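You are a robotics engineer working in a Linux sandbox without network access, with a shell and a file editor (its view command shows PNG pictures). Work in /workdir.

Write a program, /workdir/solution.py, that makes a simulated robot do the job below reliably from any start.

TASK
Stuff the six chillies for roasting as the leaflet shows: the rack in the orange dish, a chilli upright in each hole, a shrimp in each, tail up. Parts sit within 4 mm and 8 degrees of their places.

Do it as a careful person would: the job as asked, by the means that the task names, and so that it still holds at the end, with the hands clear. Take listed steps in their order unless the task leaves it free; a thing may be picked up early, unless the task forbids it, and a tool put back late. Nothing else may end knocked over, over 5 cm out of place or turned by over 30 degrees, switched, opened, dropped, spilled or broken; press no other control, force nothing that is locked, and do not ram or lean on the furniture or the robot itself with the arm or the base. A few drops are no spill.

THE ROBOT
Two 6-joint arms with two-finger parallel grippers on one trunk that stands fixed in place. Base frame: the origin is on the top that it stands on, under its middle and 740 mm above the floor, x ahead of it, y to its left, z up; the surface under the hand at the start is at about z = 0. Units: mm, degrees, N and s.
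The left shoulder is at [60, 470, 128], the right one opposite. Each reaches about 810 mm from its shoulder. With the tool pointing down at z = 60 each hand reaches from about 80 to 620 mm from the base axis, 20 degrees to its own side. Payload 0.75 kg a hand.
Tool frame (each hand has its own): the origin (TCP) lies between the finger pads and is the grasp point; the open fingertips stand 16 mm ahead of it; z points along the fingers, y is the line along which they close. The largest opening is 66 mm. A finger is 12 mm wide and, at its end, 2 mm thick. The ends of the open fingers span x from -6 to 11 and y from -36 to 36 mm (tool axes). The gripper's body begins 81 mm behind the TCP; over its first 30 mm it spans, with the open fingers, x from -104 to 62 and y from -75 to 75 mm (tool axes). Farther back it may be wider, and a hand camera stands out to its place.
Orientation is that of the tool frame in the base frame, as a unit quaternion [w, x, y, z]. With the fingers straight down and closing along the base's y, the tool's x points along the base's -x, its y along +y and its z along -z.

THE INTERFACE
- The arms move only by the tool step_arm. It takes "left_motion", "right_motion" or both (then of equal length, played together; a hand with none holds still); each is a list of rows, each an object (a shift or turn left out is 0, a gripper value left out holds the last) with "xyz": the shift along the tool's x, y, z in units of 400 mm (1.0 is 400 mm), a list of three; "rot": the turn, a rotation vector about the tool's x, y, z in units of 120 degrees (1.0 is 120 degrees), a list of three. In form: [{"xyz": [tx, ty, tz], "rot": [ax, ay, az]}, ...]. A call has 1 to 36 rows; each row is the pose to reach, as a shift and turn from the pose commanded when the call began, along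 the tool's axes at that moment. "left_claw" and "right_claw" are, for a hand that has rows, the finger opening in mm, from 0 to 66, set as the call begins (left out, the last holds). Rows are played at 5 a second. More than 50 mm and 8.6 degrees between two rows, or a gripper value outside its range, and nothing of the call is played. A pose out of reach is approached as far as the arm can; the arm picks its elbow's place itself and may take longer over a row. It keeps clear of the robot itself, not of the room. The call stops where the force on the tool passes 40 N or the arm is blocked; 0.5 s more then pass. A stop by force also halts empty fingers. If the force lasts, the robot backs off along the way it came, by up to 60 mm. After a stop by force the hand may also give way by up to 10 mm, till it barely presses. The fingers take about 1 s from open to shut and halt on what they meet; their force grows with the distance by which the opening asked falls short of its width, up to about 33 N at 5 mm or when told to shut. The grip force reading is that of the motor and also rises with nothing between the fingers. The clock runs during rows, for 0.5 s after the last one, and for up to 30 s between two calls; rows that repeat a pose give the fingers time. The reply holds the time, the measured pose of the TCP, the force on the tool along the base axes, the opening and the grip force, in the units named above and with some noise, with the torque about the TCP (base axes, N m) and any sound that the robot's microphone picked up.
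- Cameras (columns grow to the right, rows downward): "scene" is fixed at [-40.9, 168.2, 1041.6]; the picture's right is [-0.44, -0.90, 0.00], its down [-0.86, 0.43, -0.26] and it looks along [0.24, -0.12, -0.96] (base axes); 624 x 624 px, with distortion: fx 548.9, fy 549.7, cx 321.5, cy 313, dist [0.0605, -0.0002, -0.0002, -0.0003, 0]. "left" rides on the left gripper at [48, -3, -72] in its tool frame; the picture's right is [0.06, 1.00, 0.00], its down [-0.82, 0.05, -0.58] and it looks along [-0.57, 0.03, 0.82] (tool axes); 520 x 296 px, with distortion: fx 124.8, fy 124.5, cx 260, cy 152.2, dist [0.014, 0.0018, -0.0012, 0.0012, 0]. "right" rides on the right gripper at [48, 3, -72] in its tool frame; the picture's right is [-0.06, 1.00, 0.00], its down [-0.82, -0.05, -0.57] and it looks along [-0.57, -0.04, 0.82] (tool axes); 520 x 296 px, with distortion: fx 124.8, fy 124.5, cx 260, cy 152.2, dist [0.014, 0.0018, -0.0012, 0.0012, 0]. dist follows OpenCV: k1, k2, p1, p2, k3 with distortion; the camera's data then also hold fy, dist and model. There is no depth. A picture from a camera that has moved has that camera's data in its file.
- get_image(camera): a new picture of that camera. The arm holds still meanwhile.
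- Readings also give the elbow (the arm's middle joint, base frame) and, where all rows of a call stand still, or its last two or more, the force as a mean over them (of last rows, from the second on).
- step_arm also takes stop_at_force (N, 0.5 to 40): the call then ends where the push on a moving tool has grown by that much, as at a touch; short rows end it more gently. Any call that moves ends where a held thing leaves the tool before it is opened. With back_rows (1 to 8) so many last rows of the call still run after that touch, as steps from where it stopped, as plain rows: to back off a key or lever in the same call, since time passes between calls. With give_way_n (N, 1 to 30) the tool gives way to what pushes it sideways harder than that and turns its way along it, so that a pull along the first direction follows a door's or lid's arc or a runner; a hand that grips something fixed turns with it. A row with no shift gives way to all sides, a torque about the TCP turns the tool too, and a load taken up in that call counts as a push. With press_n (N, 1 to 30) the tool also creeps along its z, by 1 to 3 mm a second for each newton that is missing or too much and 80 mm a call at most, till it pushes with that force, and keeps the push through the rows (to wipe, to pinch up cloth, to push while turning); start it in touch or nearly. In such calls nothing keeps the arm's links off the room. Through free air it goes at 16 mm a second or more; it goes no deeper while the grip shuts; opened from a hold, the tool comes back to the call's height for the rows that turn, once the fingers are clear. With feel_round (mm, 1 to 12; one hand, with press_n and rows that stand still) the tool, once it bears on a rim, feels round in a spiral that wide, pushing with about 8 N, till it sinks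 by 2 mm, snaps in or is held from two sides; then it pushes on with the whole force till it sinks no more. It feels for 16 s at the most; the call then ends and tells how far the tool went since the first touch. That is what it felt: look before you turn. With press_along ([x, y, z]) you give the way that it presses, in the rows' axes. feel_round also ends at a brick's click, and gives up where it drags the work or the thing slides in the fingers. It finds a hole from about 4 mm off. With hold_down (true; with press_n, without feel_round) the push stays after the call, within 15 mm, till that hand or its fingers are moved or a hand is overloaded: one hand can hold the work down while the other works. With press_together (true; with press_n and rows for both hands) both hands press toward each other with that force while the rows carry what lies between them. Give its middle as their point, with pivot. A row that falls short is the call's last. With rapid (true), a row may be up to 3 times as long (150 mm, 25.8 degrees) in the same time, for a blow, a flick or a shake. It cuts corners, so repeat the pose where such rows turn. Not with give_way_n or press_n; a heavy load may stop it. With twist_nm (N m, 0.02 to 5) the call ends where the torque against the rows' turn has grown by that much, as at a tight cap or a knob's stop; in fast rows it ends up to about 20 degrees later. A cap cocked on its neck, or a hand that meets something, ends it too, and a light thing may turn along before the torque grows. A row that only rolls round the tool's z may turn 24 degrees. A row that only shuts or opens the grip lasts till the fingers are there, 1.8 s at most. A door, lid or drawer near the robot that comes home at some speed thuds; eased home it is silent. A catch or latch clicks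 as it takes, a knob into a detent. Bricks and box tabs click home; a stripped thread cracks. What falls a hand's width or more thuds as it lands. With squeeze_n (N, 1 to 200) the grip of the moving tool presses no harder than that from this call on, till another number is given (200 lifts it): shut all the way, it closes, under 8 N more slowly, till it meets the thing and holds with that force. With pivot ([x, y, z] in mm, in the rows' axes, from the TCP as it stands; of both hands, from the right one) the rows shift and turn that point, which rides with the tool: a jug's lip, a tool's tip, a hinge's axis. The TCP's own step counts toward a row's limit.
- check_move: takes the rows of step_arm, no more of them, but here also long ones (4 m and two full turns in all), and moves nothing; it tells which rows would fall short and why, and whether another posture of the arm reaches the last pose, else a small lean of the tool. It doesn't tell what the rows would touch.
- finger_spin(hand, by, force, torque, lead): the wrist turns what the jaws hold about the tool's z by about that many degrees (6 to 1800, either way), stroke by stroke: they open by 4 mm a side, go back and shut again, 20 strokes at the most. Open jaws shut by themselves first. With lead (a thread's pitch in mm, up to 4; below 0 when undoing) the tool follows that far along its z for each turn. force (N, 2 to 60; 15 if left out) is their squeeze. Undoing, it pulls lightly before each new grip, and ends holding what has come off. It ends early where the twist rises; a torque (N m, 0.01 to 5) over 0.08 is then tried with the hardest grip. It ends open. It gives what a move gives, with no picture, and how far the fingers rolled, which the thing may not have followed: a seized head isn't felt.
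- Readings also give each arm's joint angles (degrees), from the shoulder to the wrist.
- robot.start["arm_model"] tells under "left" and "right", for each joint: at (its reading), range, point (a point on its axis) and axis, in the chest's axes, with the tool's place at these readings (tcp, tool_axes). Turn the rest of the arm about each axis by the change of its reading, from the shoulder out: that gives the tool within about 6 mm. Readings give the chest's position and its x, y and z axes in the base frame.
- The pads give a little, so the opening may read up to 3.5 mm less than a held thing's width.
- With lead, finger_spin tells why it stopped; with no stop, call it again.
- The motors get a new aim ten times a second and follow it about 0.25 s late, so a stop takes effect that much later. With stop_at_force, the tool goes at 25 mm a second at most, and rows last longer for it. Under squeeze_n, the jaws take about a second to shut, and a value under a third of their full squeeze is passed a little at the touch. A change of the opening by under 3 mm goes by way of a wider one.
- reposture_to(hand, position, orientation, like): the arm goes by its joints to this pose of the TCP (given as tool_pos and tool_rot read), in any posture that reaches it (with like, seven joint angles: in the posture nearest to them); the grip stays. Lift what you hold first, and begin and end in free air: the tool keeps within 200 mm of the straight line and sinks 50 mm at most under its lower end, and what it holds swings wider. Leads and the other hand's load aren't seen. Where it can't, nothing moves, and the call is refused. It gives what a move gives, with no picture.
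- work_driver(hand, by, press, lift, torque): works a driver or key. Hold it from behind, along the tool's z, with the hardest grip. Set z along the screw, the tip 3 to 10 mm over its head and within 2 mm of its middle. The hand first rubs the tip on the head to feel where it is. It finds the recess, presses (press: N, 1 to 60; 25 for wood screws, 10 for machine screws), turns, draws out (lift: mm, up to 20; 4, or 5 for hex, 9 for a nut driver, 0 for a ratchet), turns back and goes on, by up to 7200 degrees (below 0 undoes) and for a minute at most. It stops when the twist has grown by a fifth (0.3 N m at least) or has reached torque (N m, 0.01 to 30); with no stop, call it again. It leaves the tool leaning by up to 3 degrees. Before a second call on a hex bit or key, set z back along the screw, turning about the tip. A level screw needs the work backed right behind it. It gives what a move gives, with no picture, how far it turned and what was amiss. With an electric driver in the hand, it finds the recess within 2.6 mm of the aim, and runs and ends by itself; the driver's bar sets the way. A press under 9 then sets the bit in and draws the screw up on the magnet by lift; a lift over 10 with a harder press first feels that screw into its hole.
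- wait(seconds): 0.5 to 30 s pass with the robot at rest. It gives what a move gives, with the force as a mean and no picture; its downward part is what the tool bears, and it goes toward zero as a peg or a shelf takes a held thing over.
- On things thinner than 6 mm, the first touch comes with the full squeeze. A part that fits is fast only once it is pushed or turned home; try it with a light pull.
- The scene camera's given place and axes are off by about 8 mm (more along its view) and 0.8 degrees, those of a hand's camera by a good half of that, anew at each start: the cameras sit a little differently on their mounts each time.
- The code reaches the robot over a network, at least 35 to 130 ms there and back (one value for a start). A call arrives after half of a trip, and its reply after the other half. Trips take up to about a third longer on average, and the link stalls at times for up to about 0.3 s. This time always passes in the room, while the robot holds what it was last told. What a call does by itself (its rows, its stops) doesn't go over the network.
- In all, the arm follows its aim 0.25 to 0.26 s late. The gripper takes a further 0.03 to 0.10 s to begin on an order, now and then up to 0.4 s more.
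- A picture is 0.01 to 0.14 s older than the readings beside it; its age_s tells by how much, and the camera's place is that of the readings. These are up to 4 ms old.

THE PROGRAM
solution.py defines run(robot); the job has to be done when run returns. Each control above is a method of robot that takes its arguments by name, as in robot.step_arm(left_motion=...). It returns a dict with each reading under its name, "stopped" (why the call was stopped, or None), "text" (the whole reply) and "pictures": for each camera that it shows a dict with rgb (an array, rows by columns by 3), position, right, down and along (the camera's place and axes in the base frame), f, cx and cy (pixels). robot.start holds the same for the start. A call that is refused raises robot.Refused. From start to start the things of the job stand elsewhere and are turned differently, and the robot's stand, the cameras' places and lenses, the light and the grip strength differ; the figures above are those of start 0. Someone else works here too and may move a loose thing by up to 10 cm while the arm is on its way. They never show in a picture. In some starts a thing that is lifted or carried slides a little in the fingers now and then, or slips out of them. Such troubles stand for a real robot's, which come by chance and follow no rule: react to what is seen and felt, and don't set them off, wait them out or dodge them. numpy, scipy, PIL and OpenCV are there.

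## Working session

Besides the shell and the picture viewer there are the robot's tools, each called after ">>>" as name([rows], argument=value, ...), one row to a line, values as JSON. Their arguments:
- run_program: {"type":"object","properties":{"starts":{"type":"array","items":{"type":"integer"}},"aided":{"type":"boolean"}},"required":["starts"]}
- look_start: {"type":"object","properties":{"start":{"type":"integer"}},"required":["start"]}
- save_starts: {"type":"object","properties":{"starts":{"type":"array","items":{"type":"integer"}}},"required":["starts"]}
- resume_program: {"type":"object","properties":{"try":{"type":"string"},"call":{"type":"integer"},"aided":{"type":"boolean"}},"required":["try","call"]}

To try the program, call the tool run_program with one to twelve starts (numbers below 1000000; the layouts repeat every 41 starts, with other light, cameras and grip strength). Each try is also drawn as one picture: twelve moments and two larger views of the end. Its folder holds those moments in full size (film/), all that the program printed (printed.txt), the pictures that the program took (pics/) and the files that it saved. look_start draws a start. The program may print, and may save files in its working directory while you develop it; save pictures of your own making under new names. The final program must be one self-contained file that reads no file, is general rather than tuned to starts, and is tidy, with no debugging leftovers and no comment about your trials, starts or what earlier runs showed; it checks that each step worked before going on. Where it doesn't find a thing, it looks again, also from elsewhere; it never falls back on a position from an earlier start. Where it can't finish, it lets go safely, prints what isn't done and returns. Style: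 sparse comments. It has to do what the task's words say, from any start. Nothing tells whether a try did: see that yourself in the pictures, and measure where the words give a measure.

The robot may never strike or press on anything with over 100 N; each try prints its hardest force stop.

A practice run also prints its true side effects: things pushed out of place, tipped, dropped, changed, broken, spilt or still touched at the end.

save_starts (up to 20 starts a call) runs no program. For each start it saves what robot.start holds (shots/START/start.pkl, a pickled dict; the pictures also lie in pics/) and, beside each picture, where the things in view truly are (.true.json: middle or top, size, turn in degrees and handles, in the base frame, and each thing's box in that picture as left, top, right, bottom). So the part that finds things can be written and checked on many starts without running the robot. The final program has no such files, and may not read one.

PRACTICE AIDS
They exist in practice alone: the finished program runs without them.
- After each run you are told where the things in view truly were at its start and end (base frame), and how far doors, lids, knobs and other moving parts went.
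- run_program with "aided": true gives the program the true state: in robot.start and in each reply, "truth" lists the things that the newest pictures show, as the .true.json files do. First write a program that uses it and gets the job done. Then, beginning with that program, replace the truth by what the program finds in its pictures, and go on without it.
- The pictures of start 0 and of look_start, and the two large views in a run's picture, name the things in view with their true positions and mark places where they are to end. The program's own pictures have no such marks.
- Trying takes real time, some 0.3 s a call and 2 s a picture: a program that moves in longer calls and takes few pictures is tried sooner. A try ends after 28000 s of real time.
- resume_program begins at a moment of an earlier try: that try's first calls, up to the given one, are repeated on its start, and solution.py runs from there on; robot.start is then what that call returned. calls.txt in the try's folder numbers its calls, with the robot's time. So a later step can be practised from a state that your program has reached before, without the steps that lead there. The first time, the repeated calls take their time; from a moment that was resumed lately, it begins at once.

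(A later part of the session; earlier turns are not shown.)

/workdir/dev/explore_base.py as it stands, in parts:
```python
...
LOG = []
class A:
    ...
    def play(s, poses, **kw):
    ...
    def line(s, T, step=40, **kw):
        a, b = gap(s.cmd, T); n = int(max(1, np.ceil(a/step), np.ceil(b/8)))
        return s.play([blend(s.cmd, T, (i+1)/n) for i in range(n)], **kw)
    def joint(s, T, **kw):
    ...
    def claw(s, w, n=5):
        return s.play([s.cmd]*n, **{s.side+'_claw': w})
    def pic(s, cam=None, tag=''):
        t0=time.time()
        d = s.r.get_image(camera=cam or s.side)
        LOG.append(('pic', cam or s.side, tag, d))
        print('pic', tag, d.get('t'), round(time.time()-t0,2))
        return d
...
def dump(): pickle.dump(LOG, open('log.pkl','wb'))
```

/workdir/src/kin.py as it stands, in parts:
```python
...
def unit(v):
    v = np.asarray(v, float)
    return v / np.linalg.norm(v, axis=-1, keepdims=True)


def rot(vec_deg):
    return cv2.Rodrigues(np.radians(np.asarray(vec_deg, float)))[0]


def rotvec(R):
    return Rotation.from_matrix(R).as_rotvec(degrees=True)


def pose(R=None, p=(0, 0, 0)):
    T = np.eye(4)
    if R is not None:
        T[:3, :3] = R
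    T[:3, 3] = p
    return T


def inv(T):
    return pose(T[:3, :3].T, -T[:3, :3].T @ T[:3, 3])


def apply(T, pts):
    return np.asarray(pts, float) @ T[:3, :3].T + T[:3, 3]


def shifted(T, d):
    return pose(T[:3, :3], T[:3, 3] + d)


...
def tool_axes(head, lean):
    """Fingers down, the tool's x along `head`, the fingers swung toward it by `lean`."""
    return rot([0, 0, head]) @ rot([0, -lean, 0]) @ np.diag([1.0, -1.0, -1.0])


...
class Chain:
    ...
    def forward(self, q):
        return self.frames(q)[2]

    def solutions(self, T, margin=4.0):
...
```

```bash
cd /workdir; ls runs/004_start12 runs/004_start12/pics; cut -c1-260 runs/004_start12/printed.txt | head -110
```

```text
runs/004_start12:
calls.txt
film
film.png
log.pkl
pics
printed.txt
solution.py

runs/004_start12/pics:
000_left.json
000_left.png
000_right.json
000_right.png
000_scene.json
000_scene.png
002_left.json
002_left.png
005_left.json
005_left.png
007_scene.json
007_scene.png
009_left.json
009_left.png
011_left.json
011_left.png
014_left.json
014_left.png
016_left.json
016_left.png
020_left.json
020_left.png
022_left.json
022_left.png
025_left.json
025_left.png
027_left.json
027_left.png
029_left.json
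029_left.png
032_left.json
032_left.png
058_right.json
058_right.png
060_right.json
060_right.png
063_right.json
063_right.png
064_scene.json
064_scene.png
/workdir/runs/004_start12 ['.link', 'solution.py', 'printed.txt', 'pics'] True
[{'name': 'roasting dish', 'centre': [200.0, 120.0, 13.0], 'size': [228.0, 134.0, 26.0], 'yaw': -92.0, 'tilt': 0, 'foot_top_z': [0.0, 26.0]}, {'name': 'chilli rack', 'centre': [426.0, 137.0, 35.0], 'size': [186.0, 116.0, 70.0], 'yaw': -84.0, 'tilt': 0, 'foot_t
left rows 2 t 1.0 err [0.1 0.  0. ] [0. 0. 0.] F [0.0, -0.4, 0.4] q [ 1.850e+01 -6.200e+00  8.210e+01 -1.000e-01  1.049e+02  1.840e+01] None pics [] real 1.13
t: 1.0
left_tool_pos: [359.3, 370.2, 306.0]
left_tool_rot: [-0.006, 0.0, 1.0, 0.003]
left_force: [0.0, -0.4, 0.4]
left_mean force: [-0.09, 0.25, 0.14]
left_moment: [0.01, 0.1, 0.01]
left_opening: 66.0
left_finger_force: 0.0
left_joint angles: [18.5, -6.2, 0.0, 82.1, -0.1, 104.9, 18.4]
left_elbow: [83.7, 461.5, 433.0]
right_tool_pos: [395.7, -469.7, 203.6]
right_tool_rot: [-0.007, 0.002, 1.0, 0.001]
right_force: [-1.2, 0.1, -1.4]
right_mean force: [-0.81, 0.01, -0.56]
right_moment: [0.0, -0.07, 0.01]
right_opening: 65.9
right_finger_force: 0.1
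right_joint angles: [0.0, -3.7, 0.0, 99.1, 0.1, 85.5, 0.1]
right_elbow: [101.2, -468.5, 430.5]
left joints allow a turn about the tool's z of: [190.0, -150.0]
chest position: [-0.1, -0.2, 128.0]
chest axes: [[1.0, 0.0, 0.0], [0.0, 1.0, 0.0], [0.0, 0.0, 1.0]]
dict_keys(['stopped', 'text', 't', 'left_tool_pos', 'left_tool_rot', 'left_force', 'left_mean force', 'left_moment', 'left_opening', 'left_finger_force', 'left_joint angles', 'left_elbow', 'right_tool_pos', 'right_tool_rot', 'right_force', 'right_mean force', 
pic first None 0.98
taken
dict_keys(['stopped', 'text', 'taken', 'truth', 'pictures'])
minz 203.88460137877587
right rows 5 t 2.7 err [ 2.6  0.6 -2.6] [-0.3 -0.3  0. ] F [1.5, 1.0, 0.9] q [ 30.3 -14.9 108.   -0.4  86.8  30.3] None pics [] real 1.44
minz 199.99999999999994
left rows 8 t 4.9 err [-0.9  2.3 -1.5] [ 0.8  0.1 -0.2] F [-1.3, 1.0, -1.1] q [56.8 11.7 80.4 -0.4 88.6 56.6] None pics [] real 2.31
pic mid None 1.04
pic  None 2.07
left rows 5 t 6.9 err [ 0.5  1.4 -1.4] [ 0.7 -0.3 -0.2] F [-1.0, -0.2, 0.6] q [56.8 11.8 80.4 -0.6 88.3 56.6] None pics [] real 1.8
pic claw50 None 1.06
left rows 5 t 8.8 err [ 0.3  1.1 -1.4] [ 0.6 -0.2 -0.1] F [-0.7, 1.3, -0.1] q [56.8 11.8 80.4 -0.5 88.3 56.6] None pics [] real 1.74
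pic claw34 None 0.99
left rows 5 t 10.7 err [ 0.6  1.2 -1.4] [ 0.6 -0.3 -0.2] F [-0.6, -0.2, -0.2] q [56.8 11.8 80.4 -0.5 88.3 56.6] None pics [] real 1.85
pic claw17 None 1.81
left rows 5 t 12.6 err [ 0.7  1.1 -1.3] [ 0.7 -0.3 -0.1] F [-1.4, 1.4, -1.0] q [56.8 11.8 80.3 -0.6 88.3 56.7] None pics [] real 1.48
pic claw0 None 0.98
left rows 5 t 15.0 err [ 0.7  0.9 -1.3] [ 0.6 -0.3 -0.1] F [-1.0, 1.0, -0.9] q [56.8 11.8 80.3 -0.6 88.3 56.7] None pics [] real 2.04
minz 119.99999999999994
left rows 4 t 16.4 err [-1.6  1.2  0.2] [ 0.9 -0.1  0. ] F [-2.1, 3.1, -0.6] q [44.7 25.  75.5 -0.6 80.1 44.8] None pics [] real 1.55
pic rack None 1.63
minz 109.99999999999989
left rows 13 t 19.8 err [ 0.1  2.  -0.5] [0.3 0.  0.4] F [-2.5, 1.7, -0.1] q [ 45.   34.9  61.7  -7.3  90.8 -44.3] None pics [] real 3.44
pic rack None 1.45
minz 108.7779785884509
left rows 6 t 21.7 err [ 1.   0.8 -4.9] [ 1.4 -0.6 -0.2] F [0.7, -2.0, 0.5] q [ 68.6   8.3 103.5  -1.1  69.4 -21.3] None pics [] real 1.94
pic dish None 1.53
minz 104.61257780215092
left rows 5 t 23.6 err [ 0.5  2.2 -1. ] [ 0.3 -0.4 -0. ] F [-1.6, 3.4, -0.2] q [ 73.9  32.9  71.8 -10.2 109.3 -16.4] None pics [] real 1.4
pic dish None 0.9
minz 108.46080705338045
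left rows 9 t 26.1 err [-2.1 -2.1 -1.5] [0.4 0.3 0. ] F [2.3, -0.7, -0.9] q [ 32.9  -1.5 114.7 -18.6  97.2 -30.5] None pics [] real 1.57
pic chillies None 0.86
minz 70.00000000000003
left rows 3 t 27.4 err [-3.5  2.9  1.5] [-0.  -0.   0.1] F [-1.3, 1.0, 0.6] q [ 35.8  14.7 111.8 -18.8  89.5 -23.7] None pics [] real 1.27
pic chilli None 1.26
left rows 1 t 28.3 err [-2.1  1.8  1.2] [-0.1 -0.1  0.1] F [-1.7, 0.9, 0.0] q [ 35.8  15.2 111.6 -18.8  89.2 -23.6] None pics [] real 0.54
left rows 1 t 29.0 err [-1.2  1.3  1.1] [-0.2 -0.3  0.1] F [-1.0, 0.8, 0.4] q [ 35.8  15.4 111.6 -18.8  88.7 -23.5] None pics [] real 0.68
left rows 1 t 29.8 err [-0.5  0.9  1.6] [-0.2 -0.5  0.1] F [-0.6, 0.4, 0.8] q [ 35.8  15.6 111.6 -18.9  88.4 -23.4] None pics [] real 0.56
left rows 1 t 30.6 err [-0.1  0.7  1.7] [-0.1 -0.3 -0. ] F [-0.7, 0.7, 0.9] q [ 35.8  15.9 111.6 -18.9  88.1 -23.4] None pics [] real 0.53
left rows 1 t 31.4 err [0.2 0.5 1.5] [-0.2 -0.5  0.1] F [-0.5, 0.1, 0.1] q [ 35.8  16.3 111.6 -18.9  87.9 -23.2] None pics [] real 0.74
left rows 1 t 32.2 err [ 0.3  0.4 -0.6] [-0.2 -0.5  0.1] F [-1.7, 0.8, 0.0] q [ 35.9  16.3 111.6 -18.9  87.8 -23.2] None pics [] real 0.79
left rows 1 t 33.0 err [-0.5  0.9 -1.8] [ 0.1 -0.2  0.1] F [-1.0, 1.3, -1.0] q [ 35.9  16.3 111.5 -18.9  88.3 -23.2] None pics [] real 0.67
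left rows 1 t 33.8 err [-0.6  1.1 -2.6] [ 0.3 -0.   0. ] F [-0.2, -0.2, 0.0] q [ 35.9  16.3 111.4 -18.9  88.6 -23.3] None pics [] real 1.66
left rows 1 t 34.6 err [-0.1  0.5 -3.4] [0.3 0.1 0.1] F [-0.4, 0.3, -1.6] q [ 35.9  16.3 111.1 -18.9  88.9 -23.4] None pics [] real 0.87
left rows 1 t 35.4 err [-0.3  1.  -4.2] [0.5 0.4 0.2] F [0.5, 0.6, -1.7] q [ 35.9  16.3 111.1 -18.9  89.3 -23.6] None pics [] real 0.91
left rows 1 t 36.2 err [ 1.7  0.9 -4. ] [0.4 0.3 0. ] F [1.0, -0.7, -1.2] q [ 35.9  16.3 111.  -19.   89.4 -23.6] None pics [] real 0.78
left rows 1 t 37.0 err [ 3.2  0.3 -2.4] [ 0.2  0.  -0.1] F [1.7, -1.6, -1.4] q [ 36.   15.9 111.1 -18.9  89.4 -23.6] None pics [] real 0.9
left rows 1 t 37.8 err [ 2.8  0.2 -2.4] [ 0.4  0.1 -0. ] F [2.1, -1.9, -1.2] q [ 36.3  15.7 111.5 -18.9  89.4 -23.3] None pics [] real 0.83
left rows 1 t 38.5 err [ 2.7  0.6 -2.6] [ 0.5  0.1 -0. ] F [1.6, -1.4, -0.4] q [ 36.5  15.4 111.9 -18.8  89.4 -23.1] None pics [] real 0.83
left rows 1 t 39.3 err [ 2.   0.5 -2.6] [ 0.5  0.1 -0. ] F [2.5, -1.3, -0.9] q [ 36.7  15.1 112.4 -18.7  89.2 -22.9] None pics [] real 1.69
left rows 1 t 40.1 err [ 0.   0.5 -2.6] [ 0.5  0.1 -0. ] F [0.5, -1.5, -0.5] q [ 36.7  15.1 112.5 -18.7  89.2 -22.9] None pics [] real 0.85
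left rows 1 t 40.9 err [-1.8  0.7 -2.5] [ 0.5  0.1 -0. ] F [0.4, -1.0, -0.8] q [ 36.6  15.1 112.5 -18.7  89.2 -22.9] None pics [] real 0.79
left rows 1 t 41.7 err [-1.1  1.2 -1.1] [ 0.3 -0.   0. ] F [0.4, 1.0, -0.7] q [ 36.3  15.1 112.  -18.7  89.3 -23.3] None pics [] real 0.86
left rows 1 t 42.5 err [-1.2  0.5 -0.4] [-0.  -0.3  0.1] F [-1.2, 1.8, 0.4] q [ 36.2  15.1 111.7 -18.8  89.3 -23.4] None pics [] real 0.81
left rows 1 t 43.3 err [-1.2  0.4  1. ] [-0.  -0.4 -0.1] F [-1.3, 1.4, 0.1] q [ 36.   15.1 111.3 -18.9  89.4 -23.6] None pics [] real 0.77
minz 70.64499196457942
left rows 4 t 44.7 err [ 2.5 -2.1 -5.1] [ 0.3  0.5 -0. ] F [-0.6, -0.2, -1.0] q [ 33.6  -0.9 106.8 -21.4 108.7 -33.1] None pics [] real 1.23
minz 129.99999999999997
right rows 5 t 46.3 err [ 0.9 -1.9  1.8] [-0.3 -0.8 -0.1] F [-0.7, -0.2, 1.5] q [ 62.8  -7.4 117.2  -0.8  70.1  63.1] None pics [] real 2.41
pic shrimps None 0.96
minz 120.37830179642418
right rows 11 t 49.2 err [ 0.2 -0.6 -4.2] [-1.  -0.1  1. ] F [1.5, 1.5, 0.5] q [ 36.4 -11.3 131.9  46.1  58.1  79.5] None pics [] real 2.65
pic shrimps None 0.96
minz 60.0
right rows 3 t 50.5 err [ 1.5 -5.9 -3.6] [-1.1 -0.2  0.1] F [-2.3, -1.2, 0.2] q [ 40.6  10.1 122.1  53.7  47.5  72. ] None pics [] real 1.2
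pic shrimp None 1.45
pic  None 1.43
```

```bash
cd /workdir; cat > dev/mont.py <<'EOF'
import sys, cv2, numpy as np
def mont(ims, cols, out, s=1.0):
    ims=[cv2.imread(i) if isinstance(i,str) else i for i in ims]
    h=max(i.shape[0] for i in ims); w=max(i.shape[1] for i in ims)
    ims=[cv2.copyMakeBorder(i,0,h-i.shape[0]+2,0,w-i.shape[1]+2,cv2.BORDER_CONSTANT) for i in ims]
    while len(ims)%cols: ims.append(np.zeros_like(ims[0]))
    M=np.vstack([np.hstack(ims[i:i+cols]) for i in range(0,len(ims),cols)])
    if s!=1: M=cv2.resize(M,None,fx=s,fy=s,interpolation=cv2.INTER_CUBIC if s>1 else cv2.INTER_AREA)
    cv2.imwrite(out,M)
if __name__=='__main__':
    mont(sys.argv[4:], int(sys.argv[2]), sys.argv[1], float(sys.argv[3]))
EOF
P=runs/004_start12/pics; python3 dev/mont.py v/a.png 2 1.5 $P/005_left.png $P/014_left.png $P/016_left.png $P/020_left.png $P/022_left.png $P/025_left.png;  python3 dev/mont.py v/b.png 2 1.5 $P/027_left.png $P/029_left.png $P/032_left.png $P/058_right.png $P/060_right.png $P/063_right.png; python3 dev/mont.py v/c.png 2 1.3 $P/007_scene.png $P/064_scene.png
```

```text
(no output)
```

View /workdir/v/a.png

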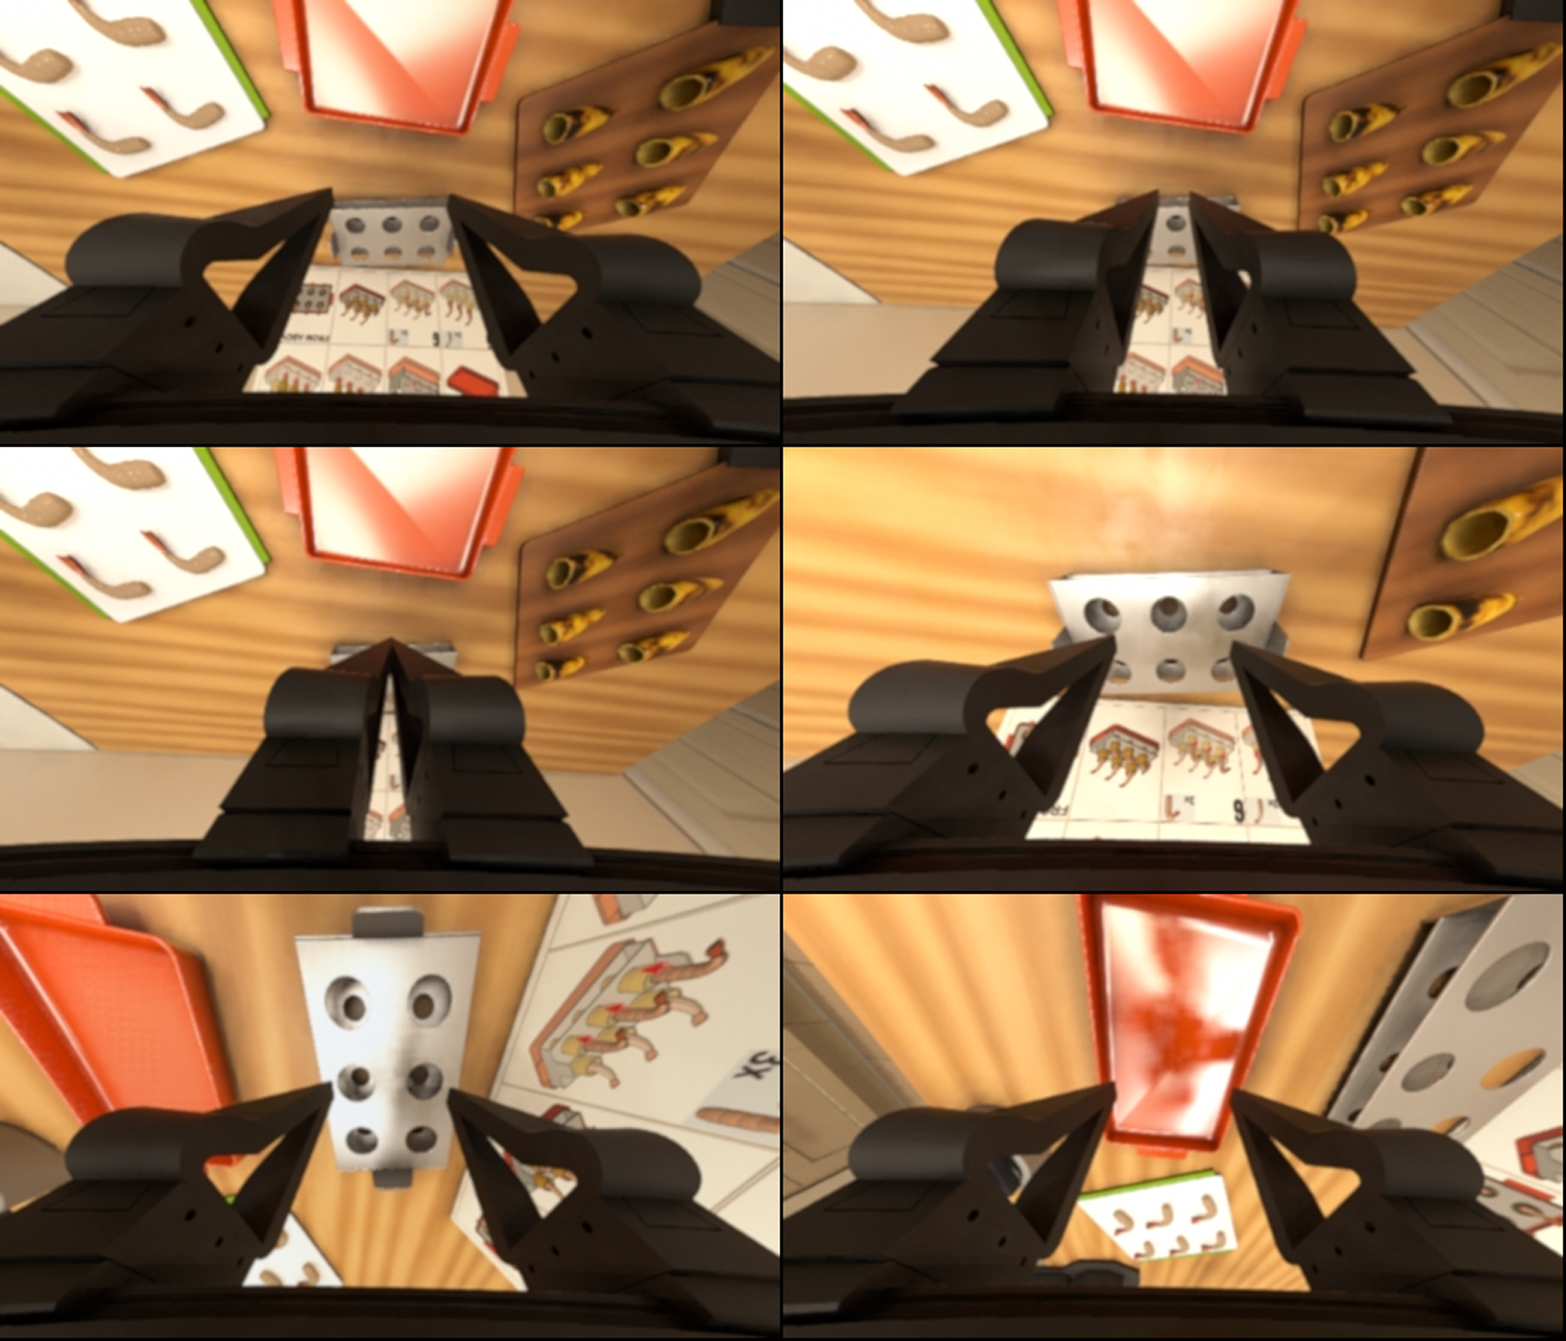

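View /workdir/v/b.png

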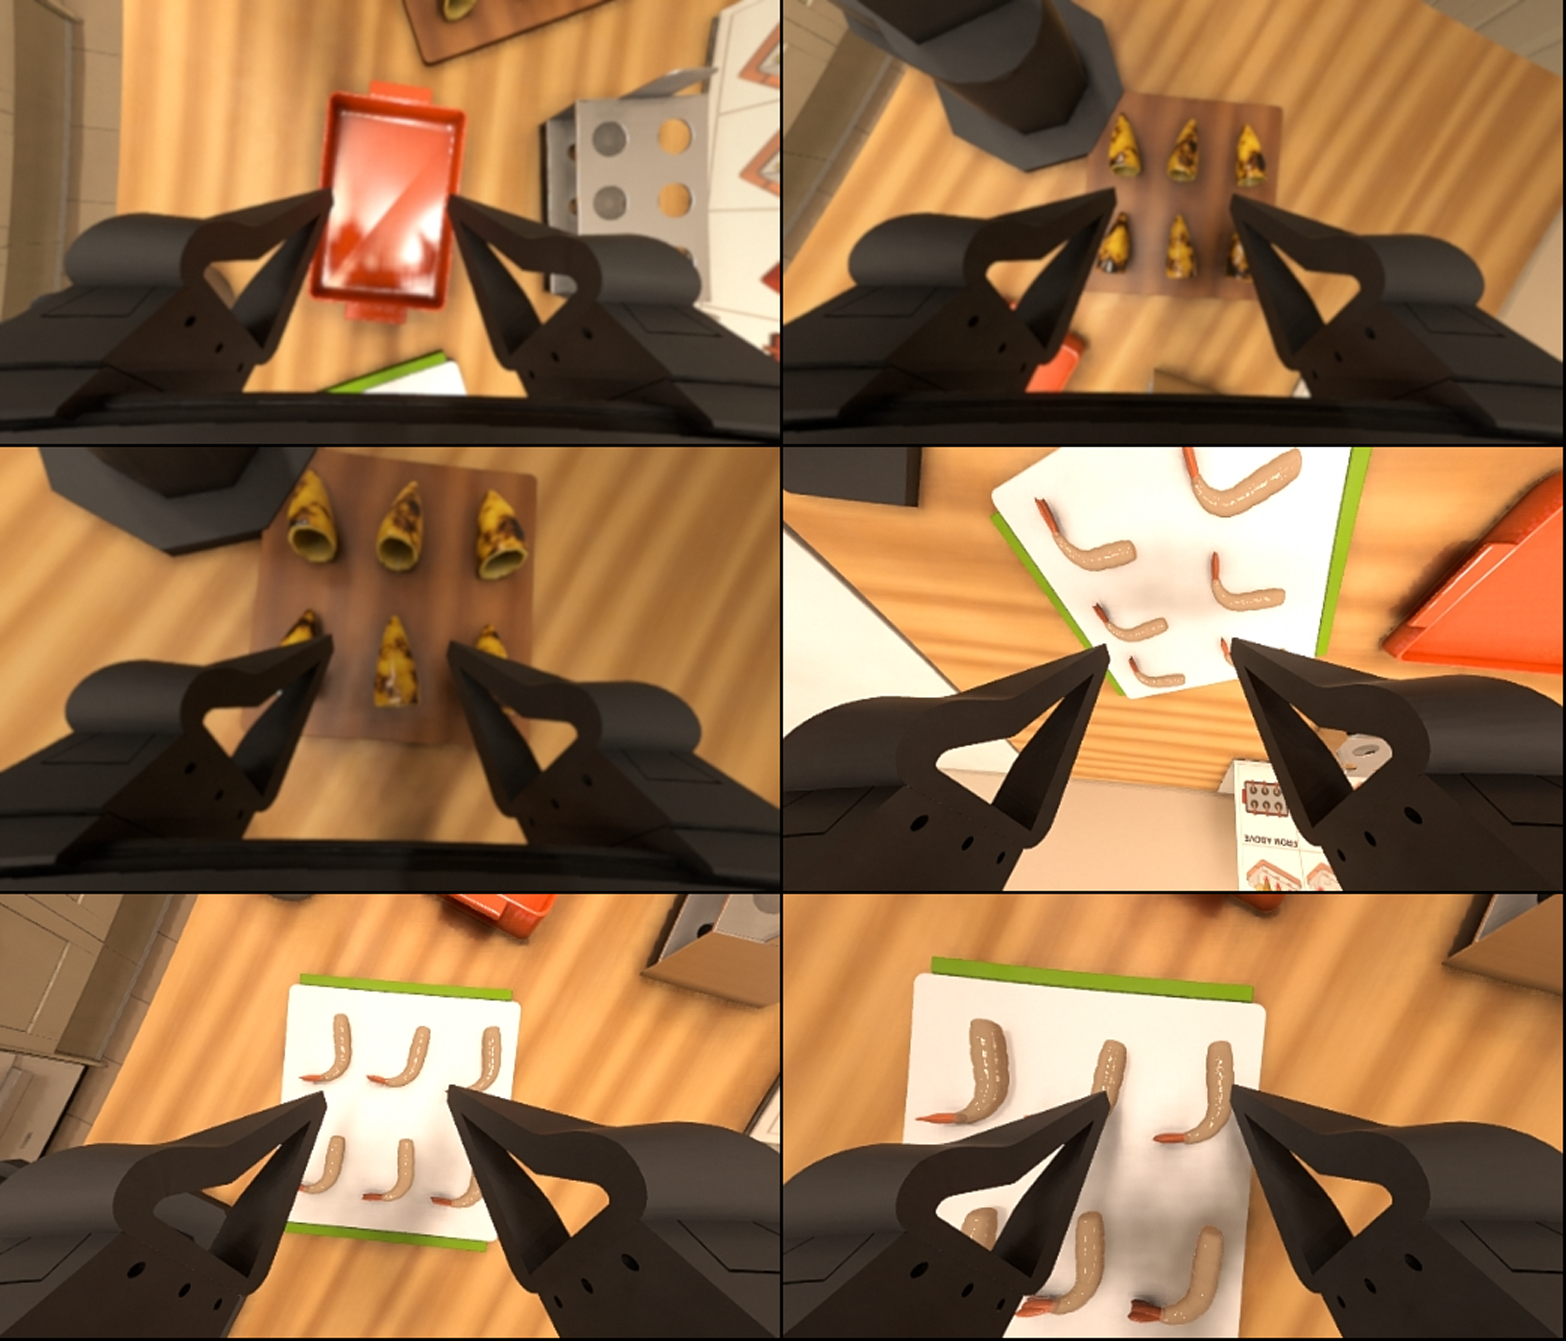

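View /workdir/v/c.png

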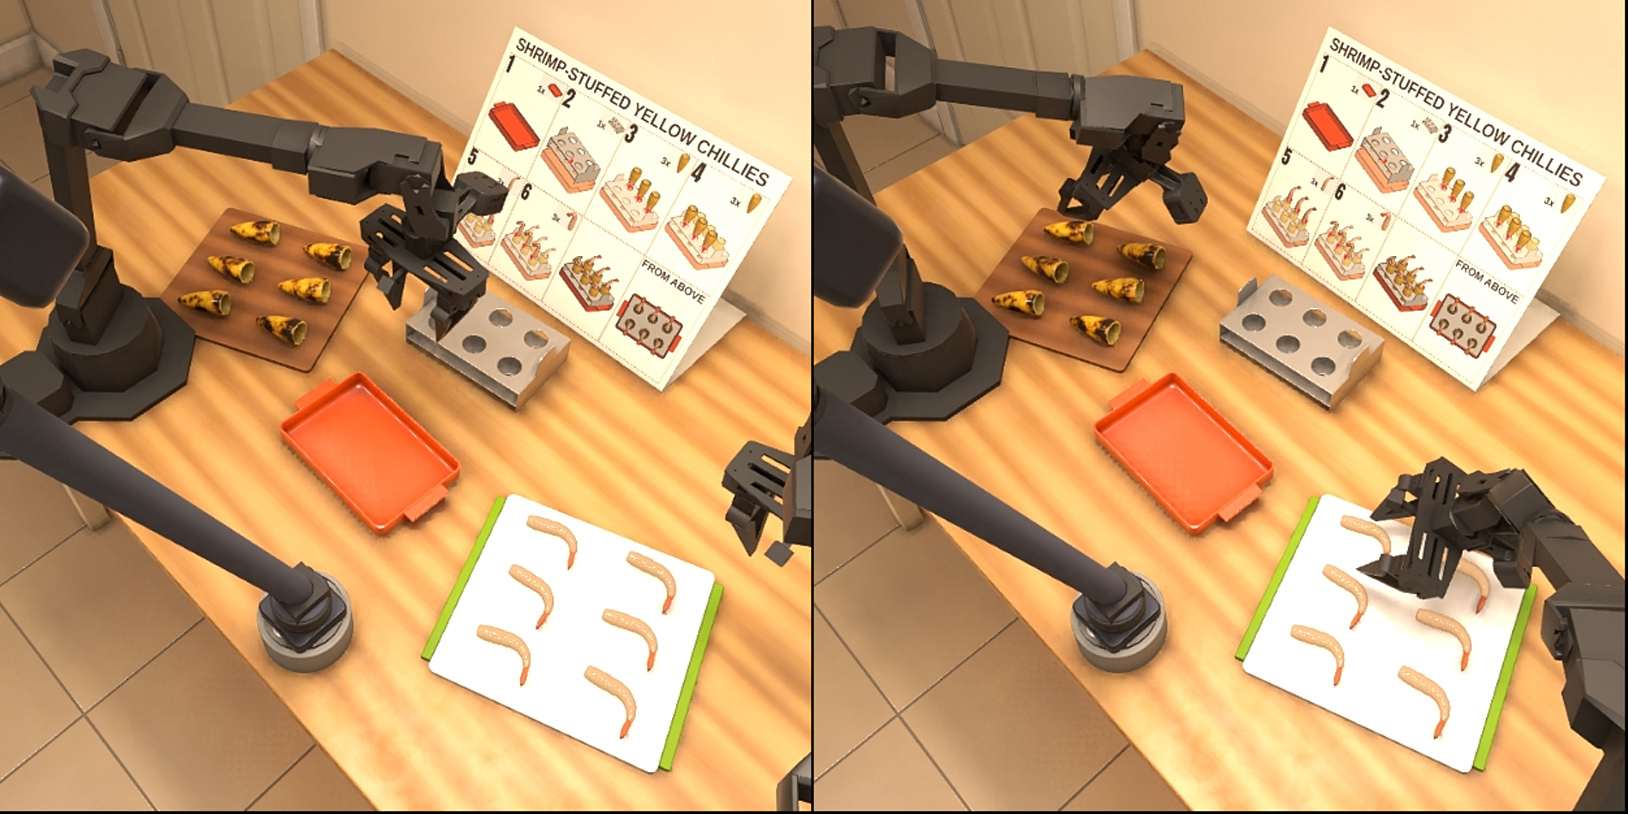

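```bash
cd /workdir; python3 dev/mont.py v/a.png 3 1 $(for i in 1 2 3 4 5 6 7 8 9; do echo shots/$i/pics/000_left.png shots/$i/pics/000_right.png; done); python3 dev/mont.py v/b.png 5 0.62 $(for i in $(seq 10 39); do echo shots/$i/pics/000_left.png; done); python3 -c "
import pickle
for i in range(0,40,3):
    d=pickle.load(open(f'shots/{i}/start.pkl','rb'))
    print(i,[(c,p['f'],p['fy'],p['cx'],p['cy'],list(map(float,p['dist'])),p['rgb'].shape) for c,p in d['pictures'].items() if c!='right'])
"
```

```text
0 [('scene', 548.9, 549.7, 321.5, 313.0, [0.0605, -0.0002, -0.0002, -0.0003, 0.0], (624, 624, 3)), ('left', 124.8, 124.5, 260.0, 152.2, [0.014, 0.0018, -0.0012, 0.0012, 0.0], (296, 520, 3))]
3 [('scene', 563.0, 563.8, 321.5, 313.0, [0.0605, -0.0002, -0.0002, -0.0003, 0.0], (624, 624, 3)), ('left', 124.8, 124.5, 260.0, 152.2, [0.014, 0.0018, -0.0012, 0.0012, 0.0], (296, 520, 3))]
6 [('scene', 826.7, 827.9, 321.5, 313.0, [0.0605, -0.0002, -0.0002, -0.0003, 0.0], (624, 624, 3)), ('left', 124.8, 124.5, 260.0, 152.2, [0.014, 0.0018, -0.0012, 0.0012, 0.0], (296, 520, 3))]
9 [('scene', 630.3, 631.2, 321.5, 313.0, [0.0605, -0.0002, -0.0002, -0.0003, 0.0], (624, 624, 3)), ('left', 124.8, 124.5, 260.0, 152.2, [0.014, 0.0018, -0.0012, 0.0012, 0.0], (296, 520, 3))]
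12 [('scene', 723.9, 724.9, 321.5, 313.0, [0.0605, -0.0002, -0.0002, -0.0003, 0.0], (624, 624, 3)), ('left', 124.8, 124.5, 260.0, 152.2, [0.014, 0.0018, -0.0012, 0.0012, 0.0], (296, 520, 3))]
15 [('scene', 558.6, 559.4, 321.5, 313.0, [0.0605, -0.0002, -0.0002, -0.0003, 0.0], (624, 624, 3)), ('left', 124.8, 124.5, 260.0, 152.2, [0.014, 0.0018, -0.0012, 0.0012, 0.0], (296, 520, 3))]
18 [('scene', 842.1, 843.3, 321.5, 313.0, [0.0605, -0.0002, -0.0002, -0.0003, 0.0], (624, 624, 3)), ('left', 124.8, 124.5, 260.0, 152.2, [0.014, 0.0018, -0.0012, 0.0012, 0.0], (296, 520, 3))]
21 [('scene', 842.1, 843.3, 321.5, 313.0, [0.0605, -0.0002, -0.0002, -0.0003, 0.0], (624, 624, 3)), ('left', 124.8, 124.5, 260.0, 152.2, [0.014, 0.0018, -0.0012, 0.0012, 0.0], (296, 520, 3))]
24 [('scene', 842.1, 843.3, 321.5, 313.0, [0.0605, -0.0002, -0.0002, -0.0003, 0.0], (624, 624, 3)), ('left', 124.8, 124.5, 260.0, 152.2, [0.014, 0.0018, -0.0012, 0.0012, 0.0], (296, 520, 3))]
27 [('scene', 566.8, 567.6, 321.5, 313.0, [0.0605, -0.0002, -0.0002, -0.0003, 0.0], (624, 624, 3)), ('left', 124.8, 124.5, 260.0, 152.2, [0.014, 0.0018, -0.0012, 0.0012, 0.0], (296, 520, 3))]
30 [('scene', 614.2, 615.1, 321.5, 313.0, [0.0605, -0.0002, -0.0002, -0.0003, 0.0], (624, 624, 3)), ('left', 124.8, 124.5, 260.0, 152.2, [0.014, 0.0018, -0.0012, 0.0012, 0.0], (296, 520, 3))]
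33 [('scene', 842.1, 843.3, 321.5, 313.0, [0.0605, -0.0002, -0.0002, -0.0003, 0.0], (624, 624, 3)), ('left', 124.8, 124.5, 260.0, 152.2, [0.014, 0.0018, -0.0012, 0.0012, 0.0], (296, 520, 3))]
36 [('scene', 700.1, 701.1, 321.5, 313.0, [0.0605, -0.0002, -0.0002, -0.0003, 0.0], (624, 624, 3)), ('left', 124.8, 124.5, 260.0, 152.2, [0.014, 0.0018, -0.0012, 0.0012, 0.0], (296, 520, 3))]
39 [('scene', 842.1, 843.3, 321.5, 313.0, [0.0605, -0.0002, -0.0002, -0.0003, 0.0], (624, 624, 3)), ('left', 124.8, 124.5, 260.0, 152.2, [0.014, 0.0018, -0.0012, 0.0012, 0.0], (296, 520, 3))]
```

View /workdir/v/a.png

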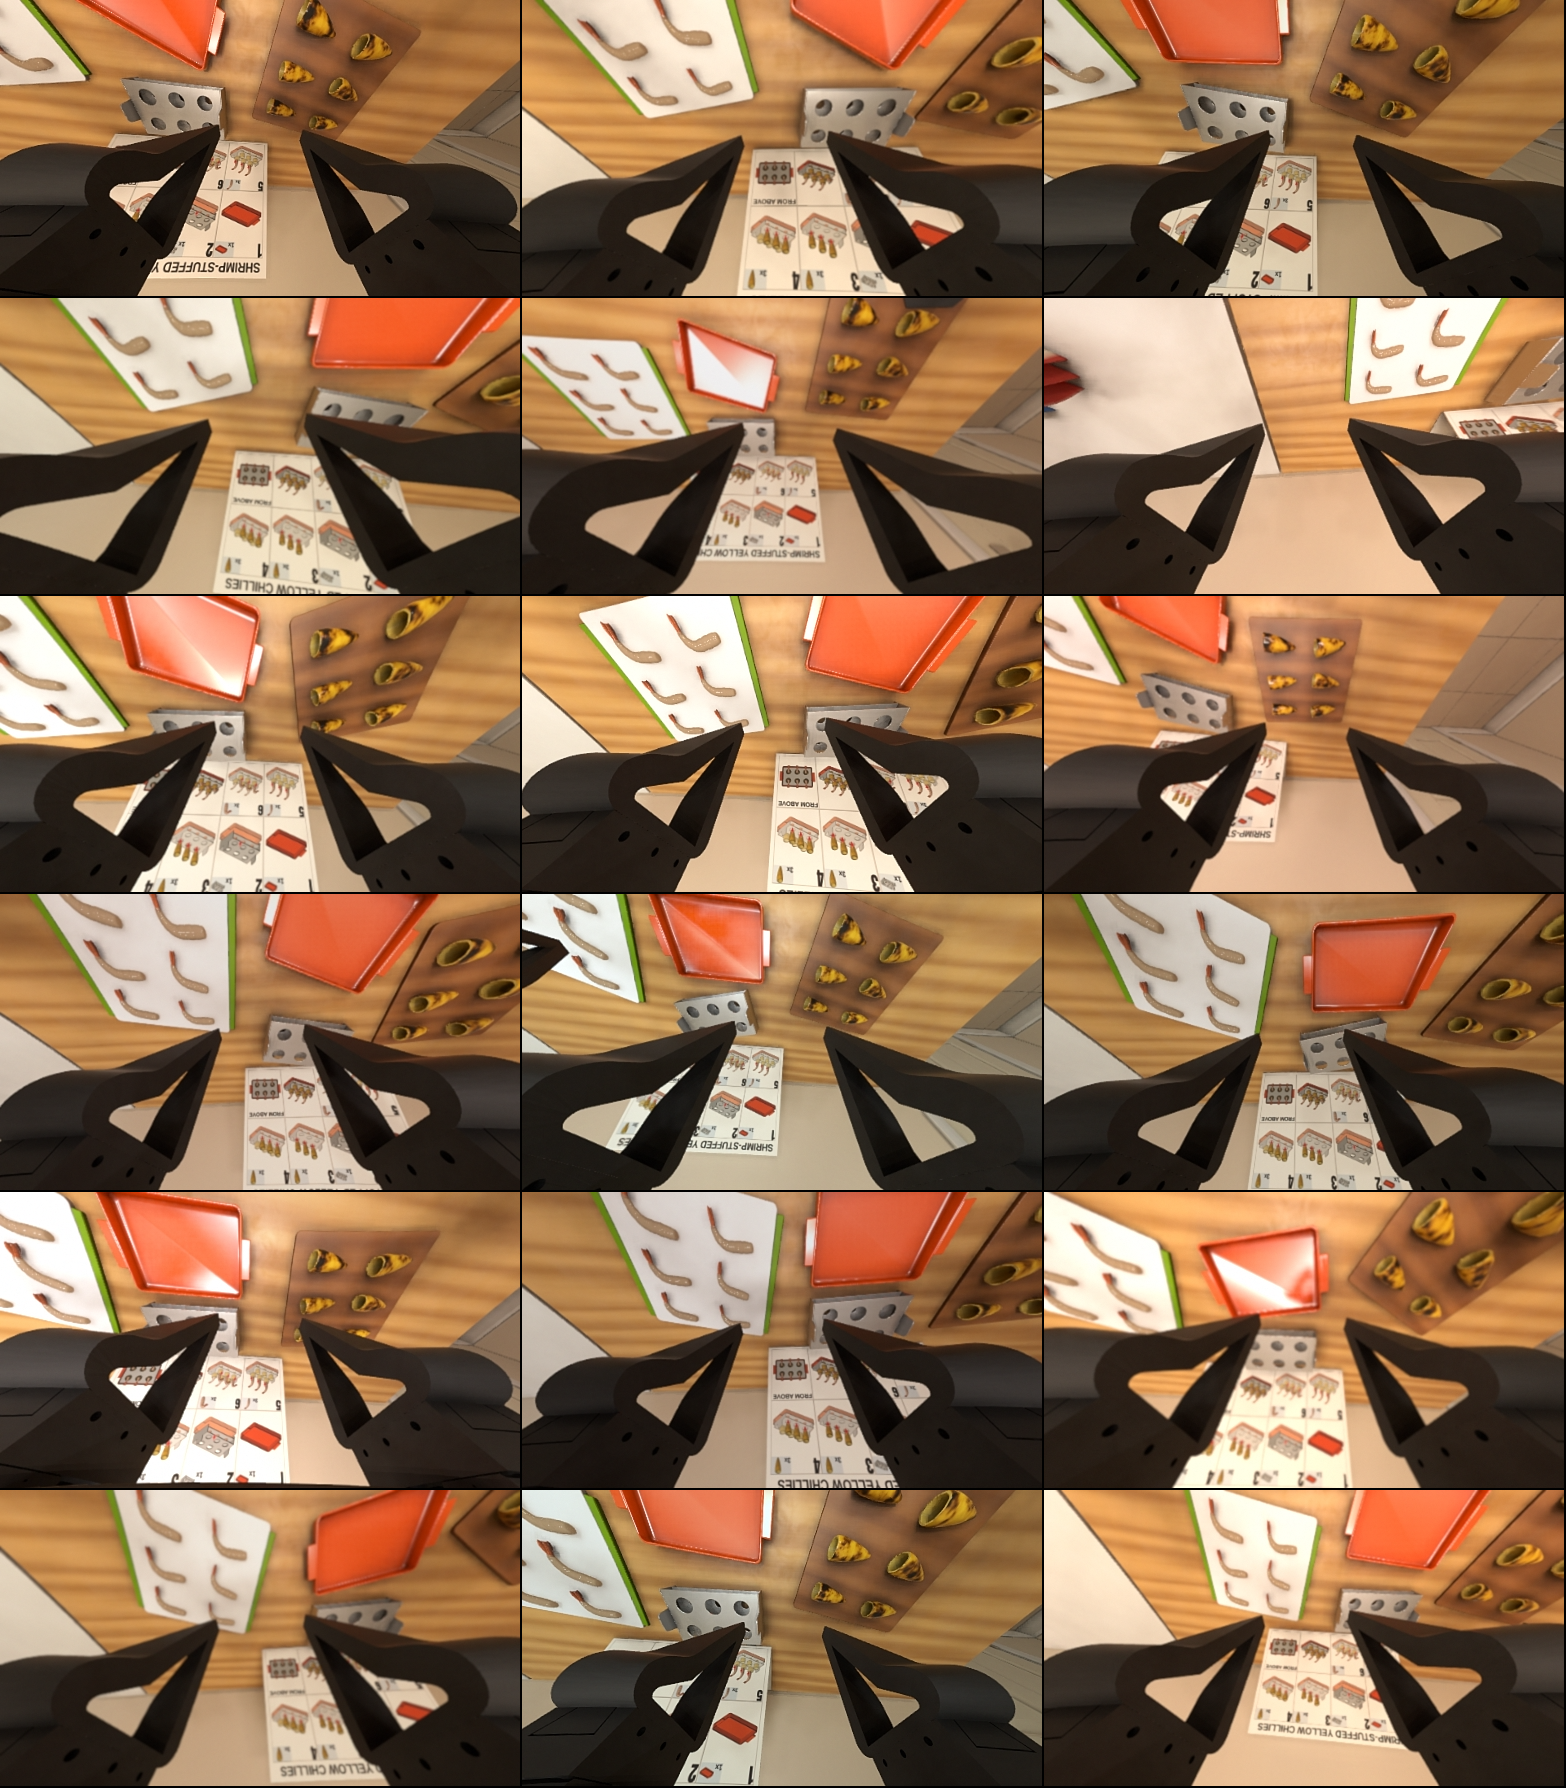

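View /workdir/v/b.png

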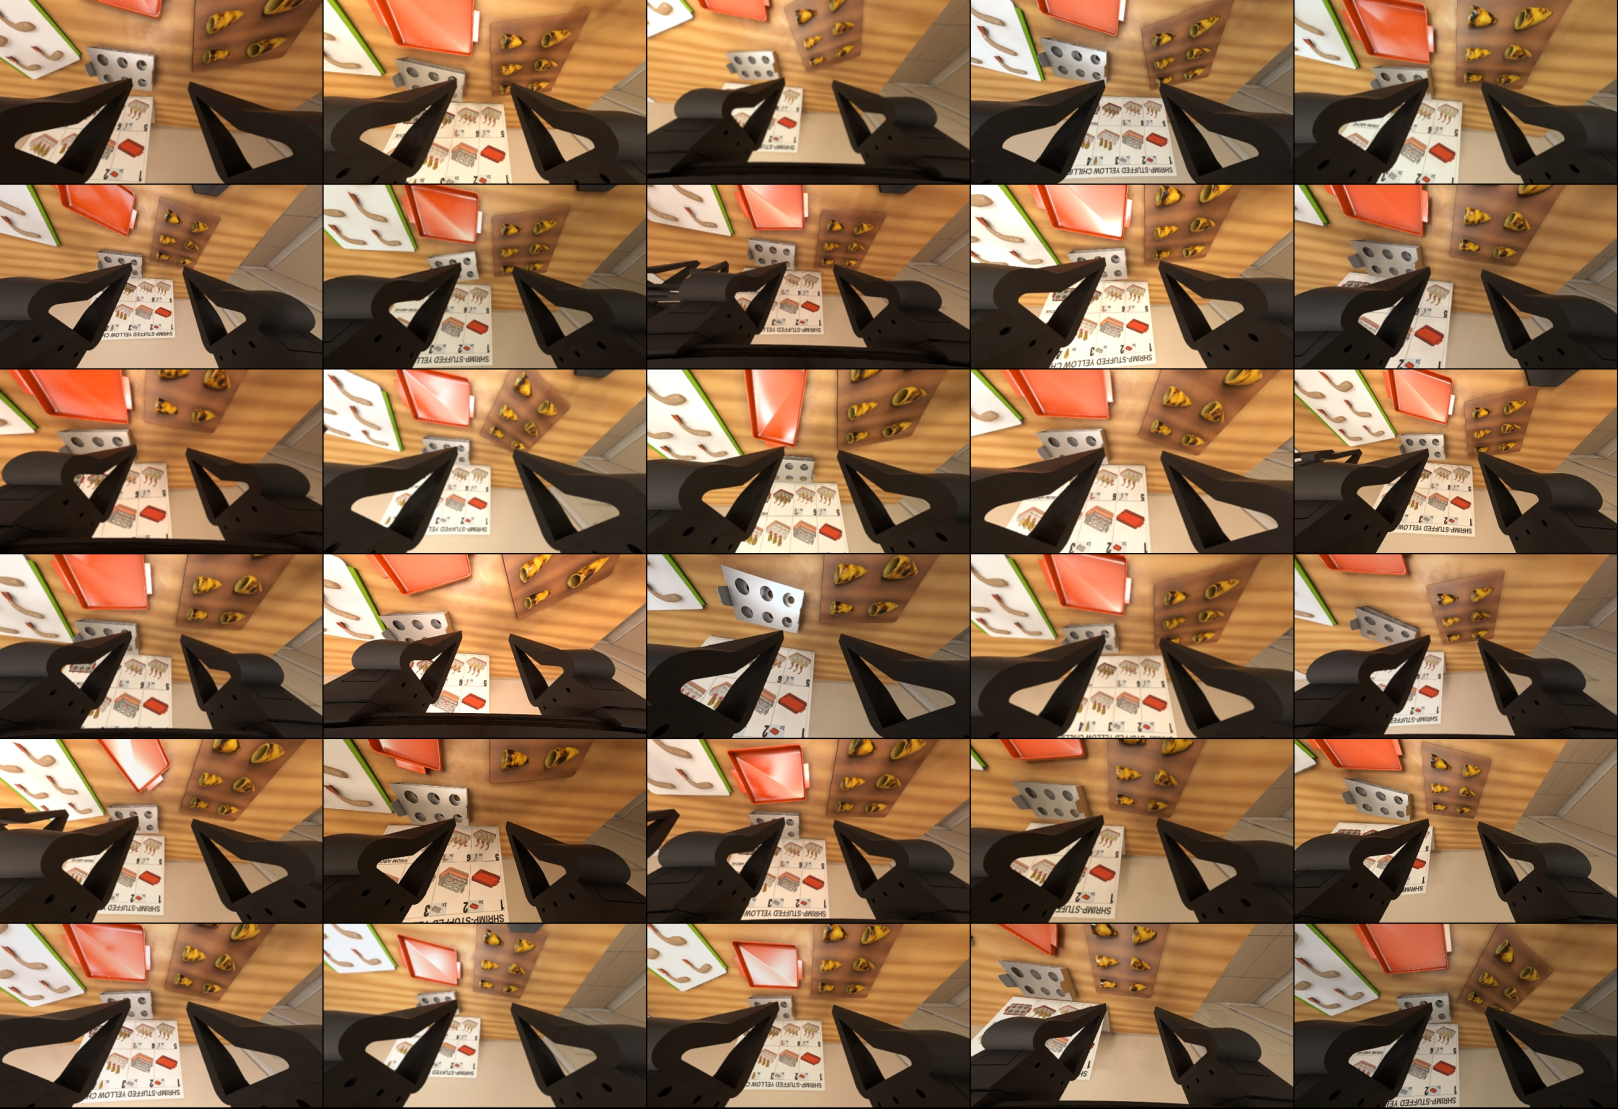

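```bash
cd /workdir; python3 -c "
exec(open('src/kin.py').read())
import pickle
for i in range(0,12):
    d=pickle.load(open(f'shots/{i}/start.pkl','rb'))
    o=[]
    for s in ['left','right']:
        T=pose(Rotation.from_quat(d[s+'_tool_rot'],scalar_first=True).as_matrix(),d[s+'_tool_pos'])
        p=d['pictures'][s]; C=pose(np.array([p['right'],p['down'],p['along']]).T,p['position'])
        M=inv(T)@C; o+=[np.round(M[:3,3],1),np.round(rotvec(M[:3,:3]),1)]
    print(i,*o)
"
sed -i 's/^            print(s.side, .rows.*$/            pass/; s/^        print(.pic., tag.*$//; s/^        print(.minz.*$//' dev/explore_base.py
cat > dev/e2.py <<'EOF'
import json
def run(robot):
    L, R = A(robot,'left'), A(robot,'right')
    rng=np.random.default_rng(int(robot.start['left_tool_pos'][0]*10))
    try:
        tr={}
        for t in robot.start['truth']: tr.setdefault(t['name'],[]).append(t)
        LOG.append(('start','','',robot.start))
        dish=np.array(tr['roasting dish'][0]['centre']); rack=np.array(tr['chilli rack'][0]['centre'])
        R.joint(pose(tool_axes(180,0),[300,-470,220]))
        for arm,other,items in ((L,R,'hollow chilli'),(R,L,'whole shrimp')):
            s=1 if arm is L else -1
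            board=np.mean([t['centre'] for t in tr[items]],axis=0)
            arm.joint(pose(tool_axes(180,0),[board[0],board[1],170]))
            for w in (66,44,22,0):
                arm.claw(w); arm.pic(tag=f'claw{w}')
            arm.claw(66)
            n=0
            for k in range(4000):
                tgt=[board,dish,(dish+rack)/2][min(2,n//8)]+np.r_[rng.normal(size=2)*25,0]
                head=rng.uniform(0,360); lean=rng.uniform(-40,40)
                Rm=tool_axes(head,lean)@rot([rng.normal()*6,0,0])
                z=rng.uniform(85,150) if n<8 else rng.uniform(115,170)
                view=Rm@unit([-0.25,0,1]); 
                p=tgt-view*(z-tgt[2])/-view[2]
                T=pose(Rm,p)
                if apply(T,[[-104,0,-100],[0,75,-90],[0,-75,-90],[0,0,-200]])[:,0].max()>470: continue
                if np.hypot(*apply(T,[0,0,-150])[:2])<220: continue
                sol=[q for q in arm.chain.solutions(T,12) if q[4]>15 and abs(q[3])<100]
                if not sol or np.abs(sol[0]-arm.q)[3:].max()>110: continue
                path=[arm.chain.forward(arm.q+(sol[0]-arm.q)*u) for u in np.linspace(0,1,20)]
                pts=np.vstack([apply(P,[[0,0,16],[-104,0,-96],[62,0,-72],[0,75,-81],[0,-75,-81]]) for P in path])
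                if pts[:,2].min()<(62 if n<8 else 88) or pts[:,0].max()>490: continue
                arm.joint(T); arm.play([arm.cmd]*2); arm.pic(tag='view'); n+=1
                if n>=22: break
            arm.line(shifted(arm.cmd,[0,0,60]))
            arm.joint(pose(tool_axes(180,0),[300,470*s,220]))
        L.pic('scene')
    finally:
        dump()
EOF
cat src/kin.py dev/explore_base.py dev/e2.py > solution.py
```

```text
0 [ 47.6  -2.5 -71.3] [-28.3 -26.4  83.6] [ 47.8   2.8 -71.7] [-26.9 -28.5  90.3]
1 [ 47.2  -2.4 -70.9] [-28.1 -26.4  83.6] [ 48.3   2.6 -71.8] [-26.8 -28.6  90.2]
2 [ 47.4  -2.4 -70.9] [-28.1 -26.5  83.6] [ 48.2   2.9 -71.9] [-26.8 -28.7  90.2]
3 [ 47.2  -3.3 -71.2] [-28.1 -26.4  83.6] [ 47.1   3.2 -71.7] [-27.  -28.5  90.2]
4 [ 47.6  -3.  -71. ] [-28.1 -26.4  83.7] [ 47.1   2.4 -71.9] [-26.9 -28.5  90.2]
5 [ 47.4  -3.6 -70.9] [-28.  -26.4  83.7] [ 47.2   3.1 -71.9] [-26.9 -28.5  90.3]
6 [ 47.2  -3.3 -71. ] [-28.  -26.5  83.6] [ 47.3   3.4 -71.7] [-26.8 -28.5  90.2]
7 [ 47.3  -3.1 -71.2] [-28.1 -26.5  83.6] [ 46.9   3.4 -71.9] [-26.8 -28.6  90.3]
8 [ 47.4  -3.5 -71.3] [-28.1 -26.5  83.6] [ 46.7   3.2 -71.6] [-26.8 -28.7  90.2]
9 [ 48.1  -2.6 -71. ] [-28.1 -26.4  83.6] [ 47.8   2.  -71.8] [-26.8 -28.4  90.2]
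10 [ 48.   -2.7 -70.8] [-28.1 -26.4  83.6] [ 47.4   2.3 -71.9] [-26.9 -28.5  90.2]
11 [ 47.3  -3.2 -70.9] [-28.1 -26.4  83.6] [ 46.7   3.4 -72. ] [-26.7 -28.6  90.2]
```

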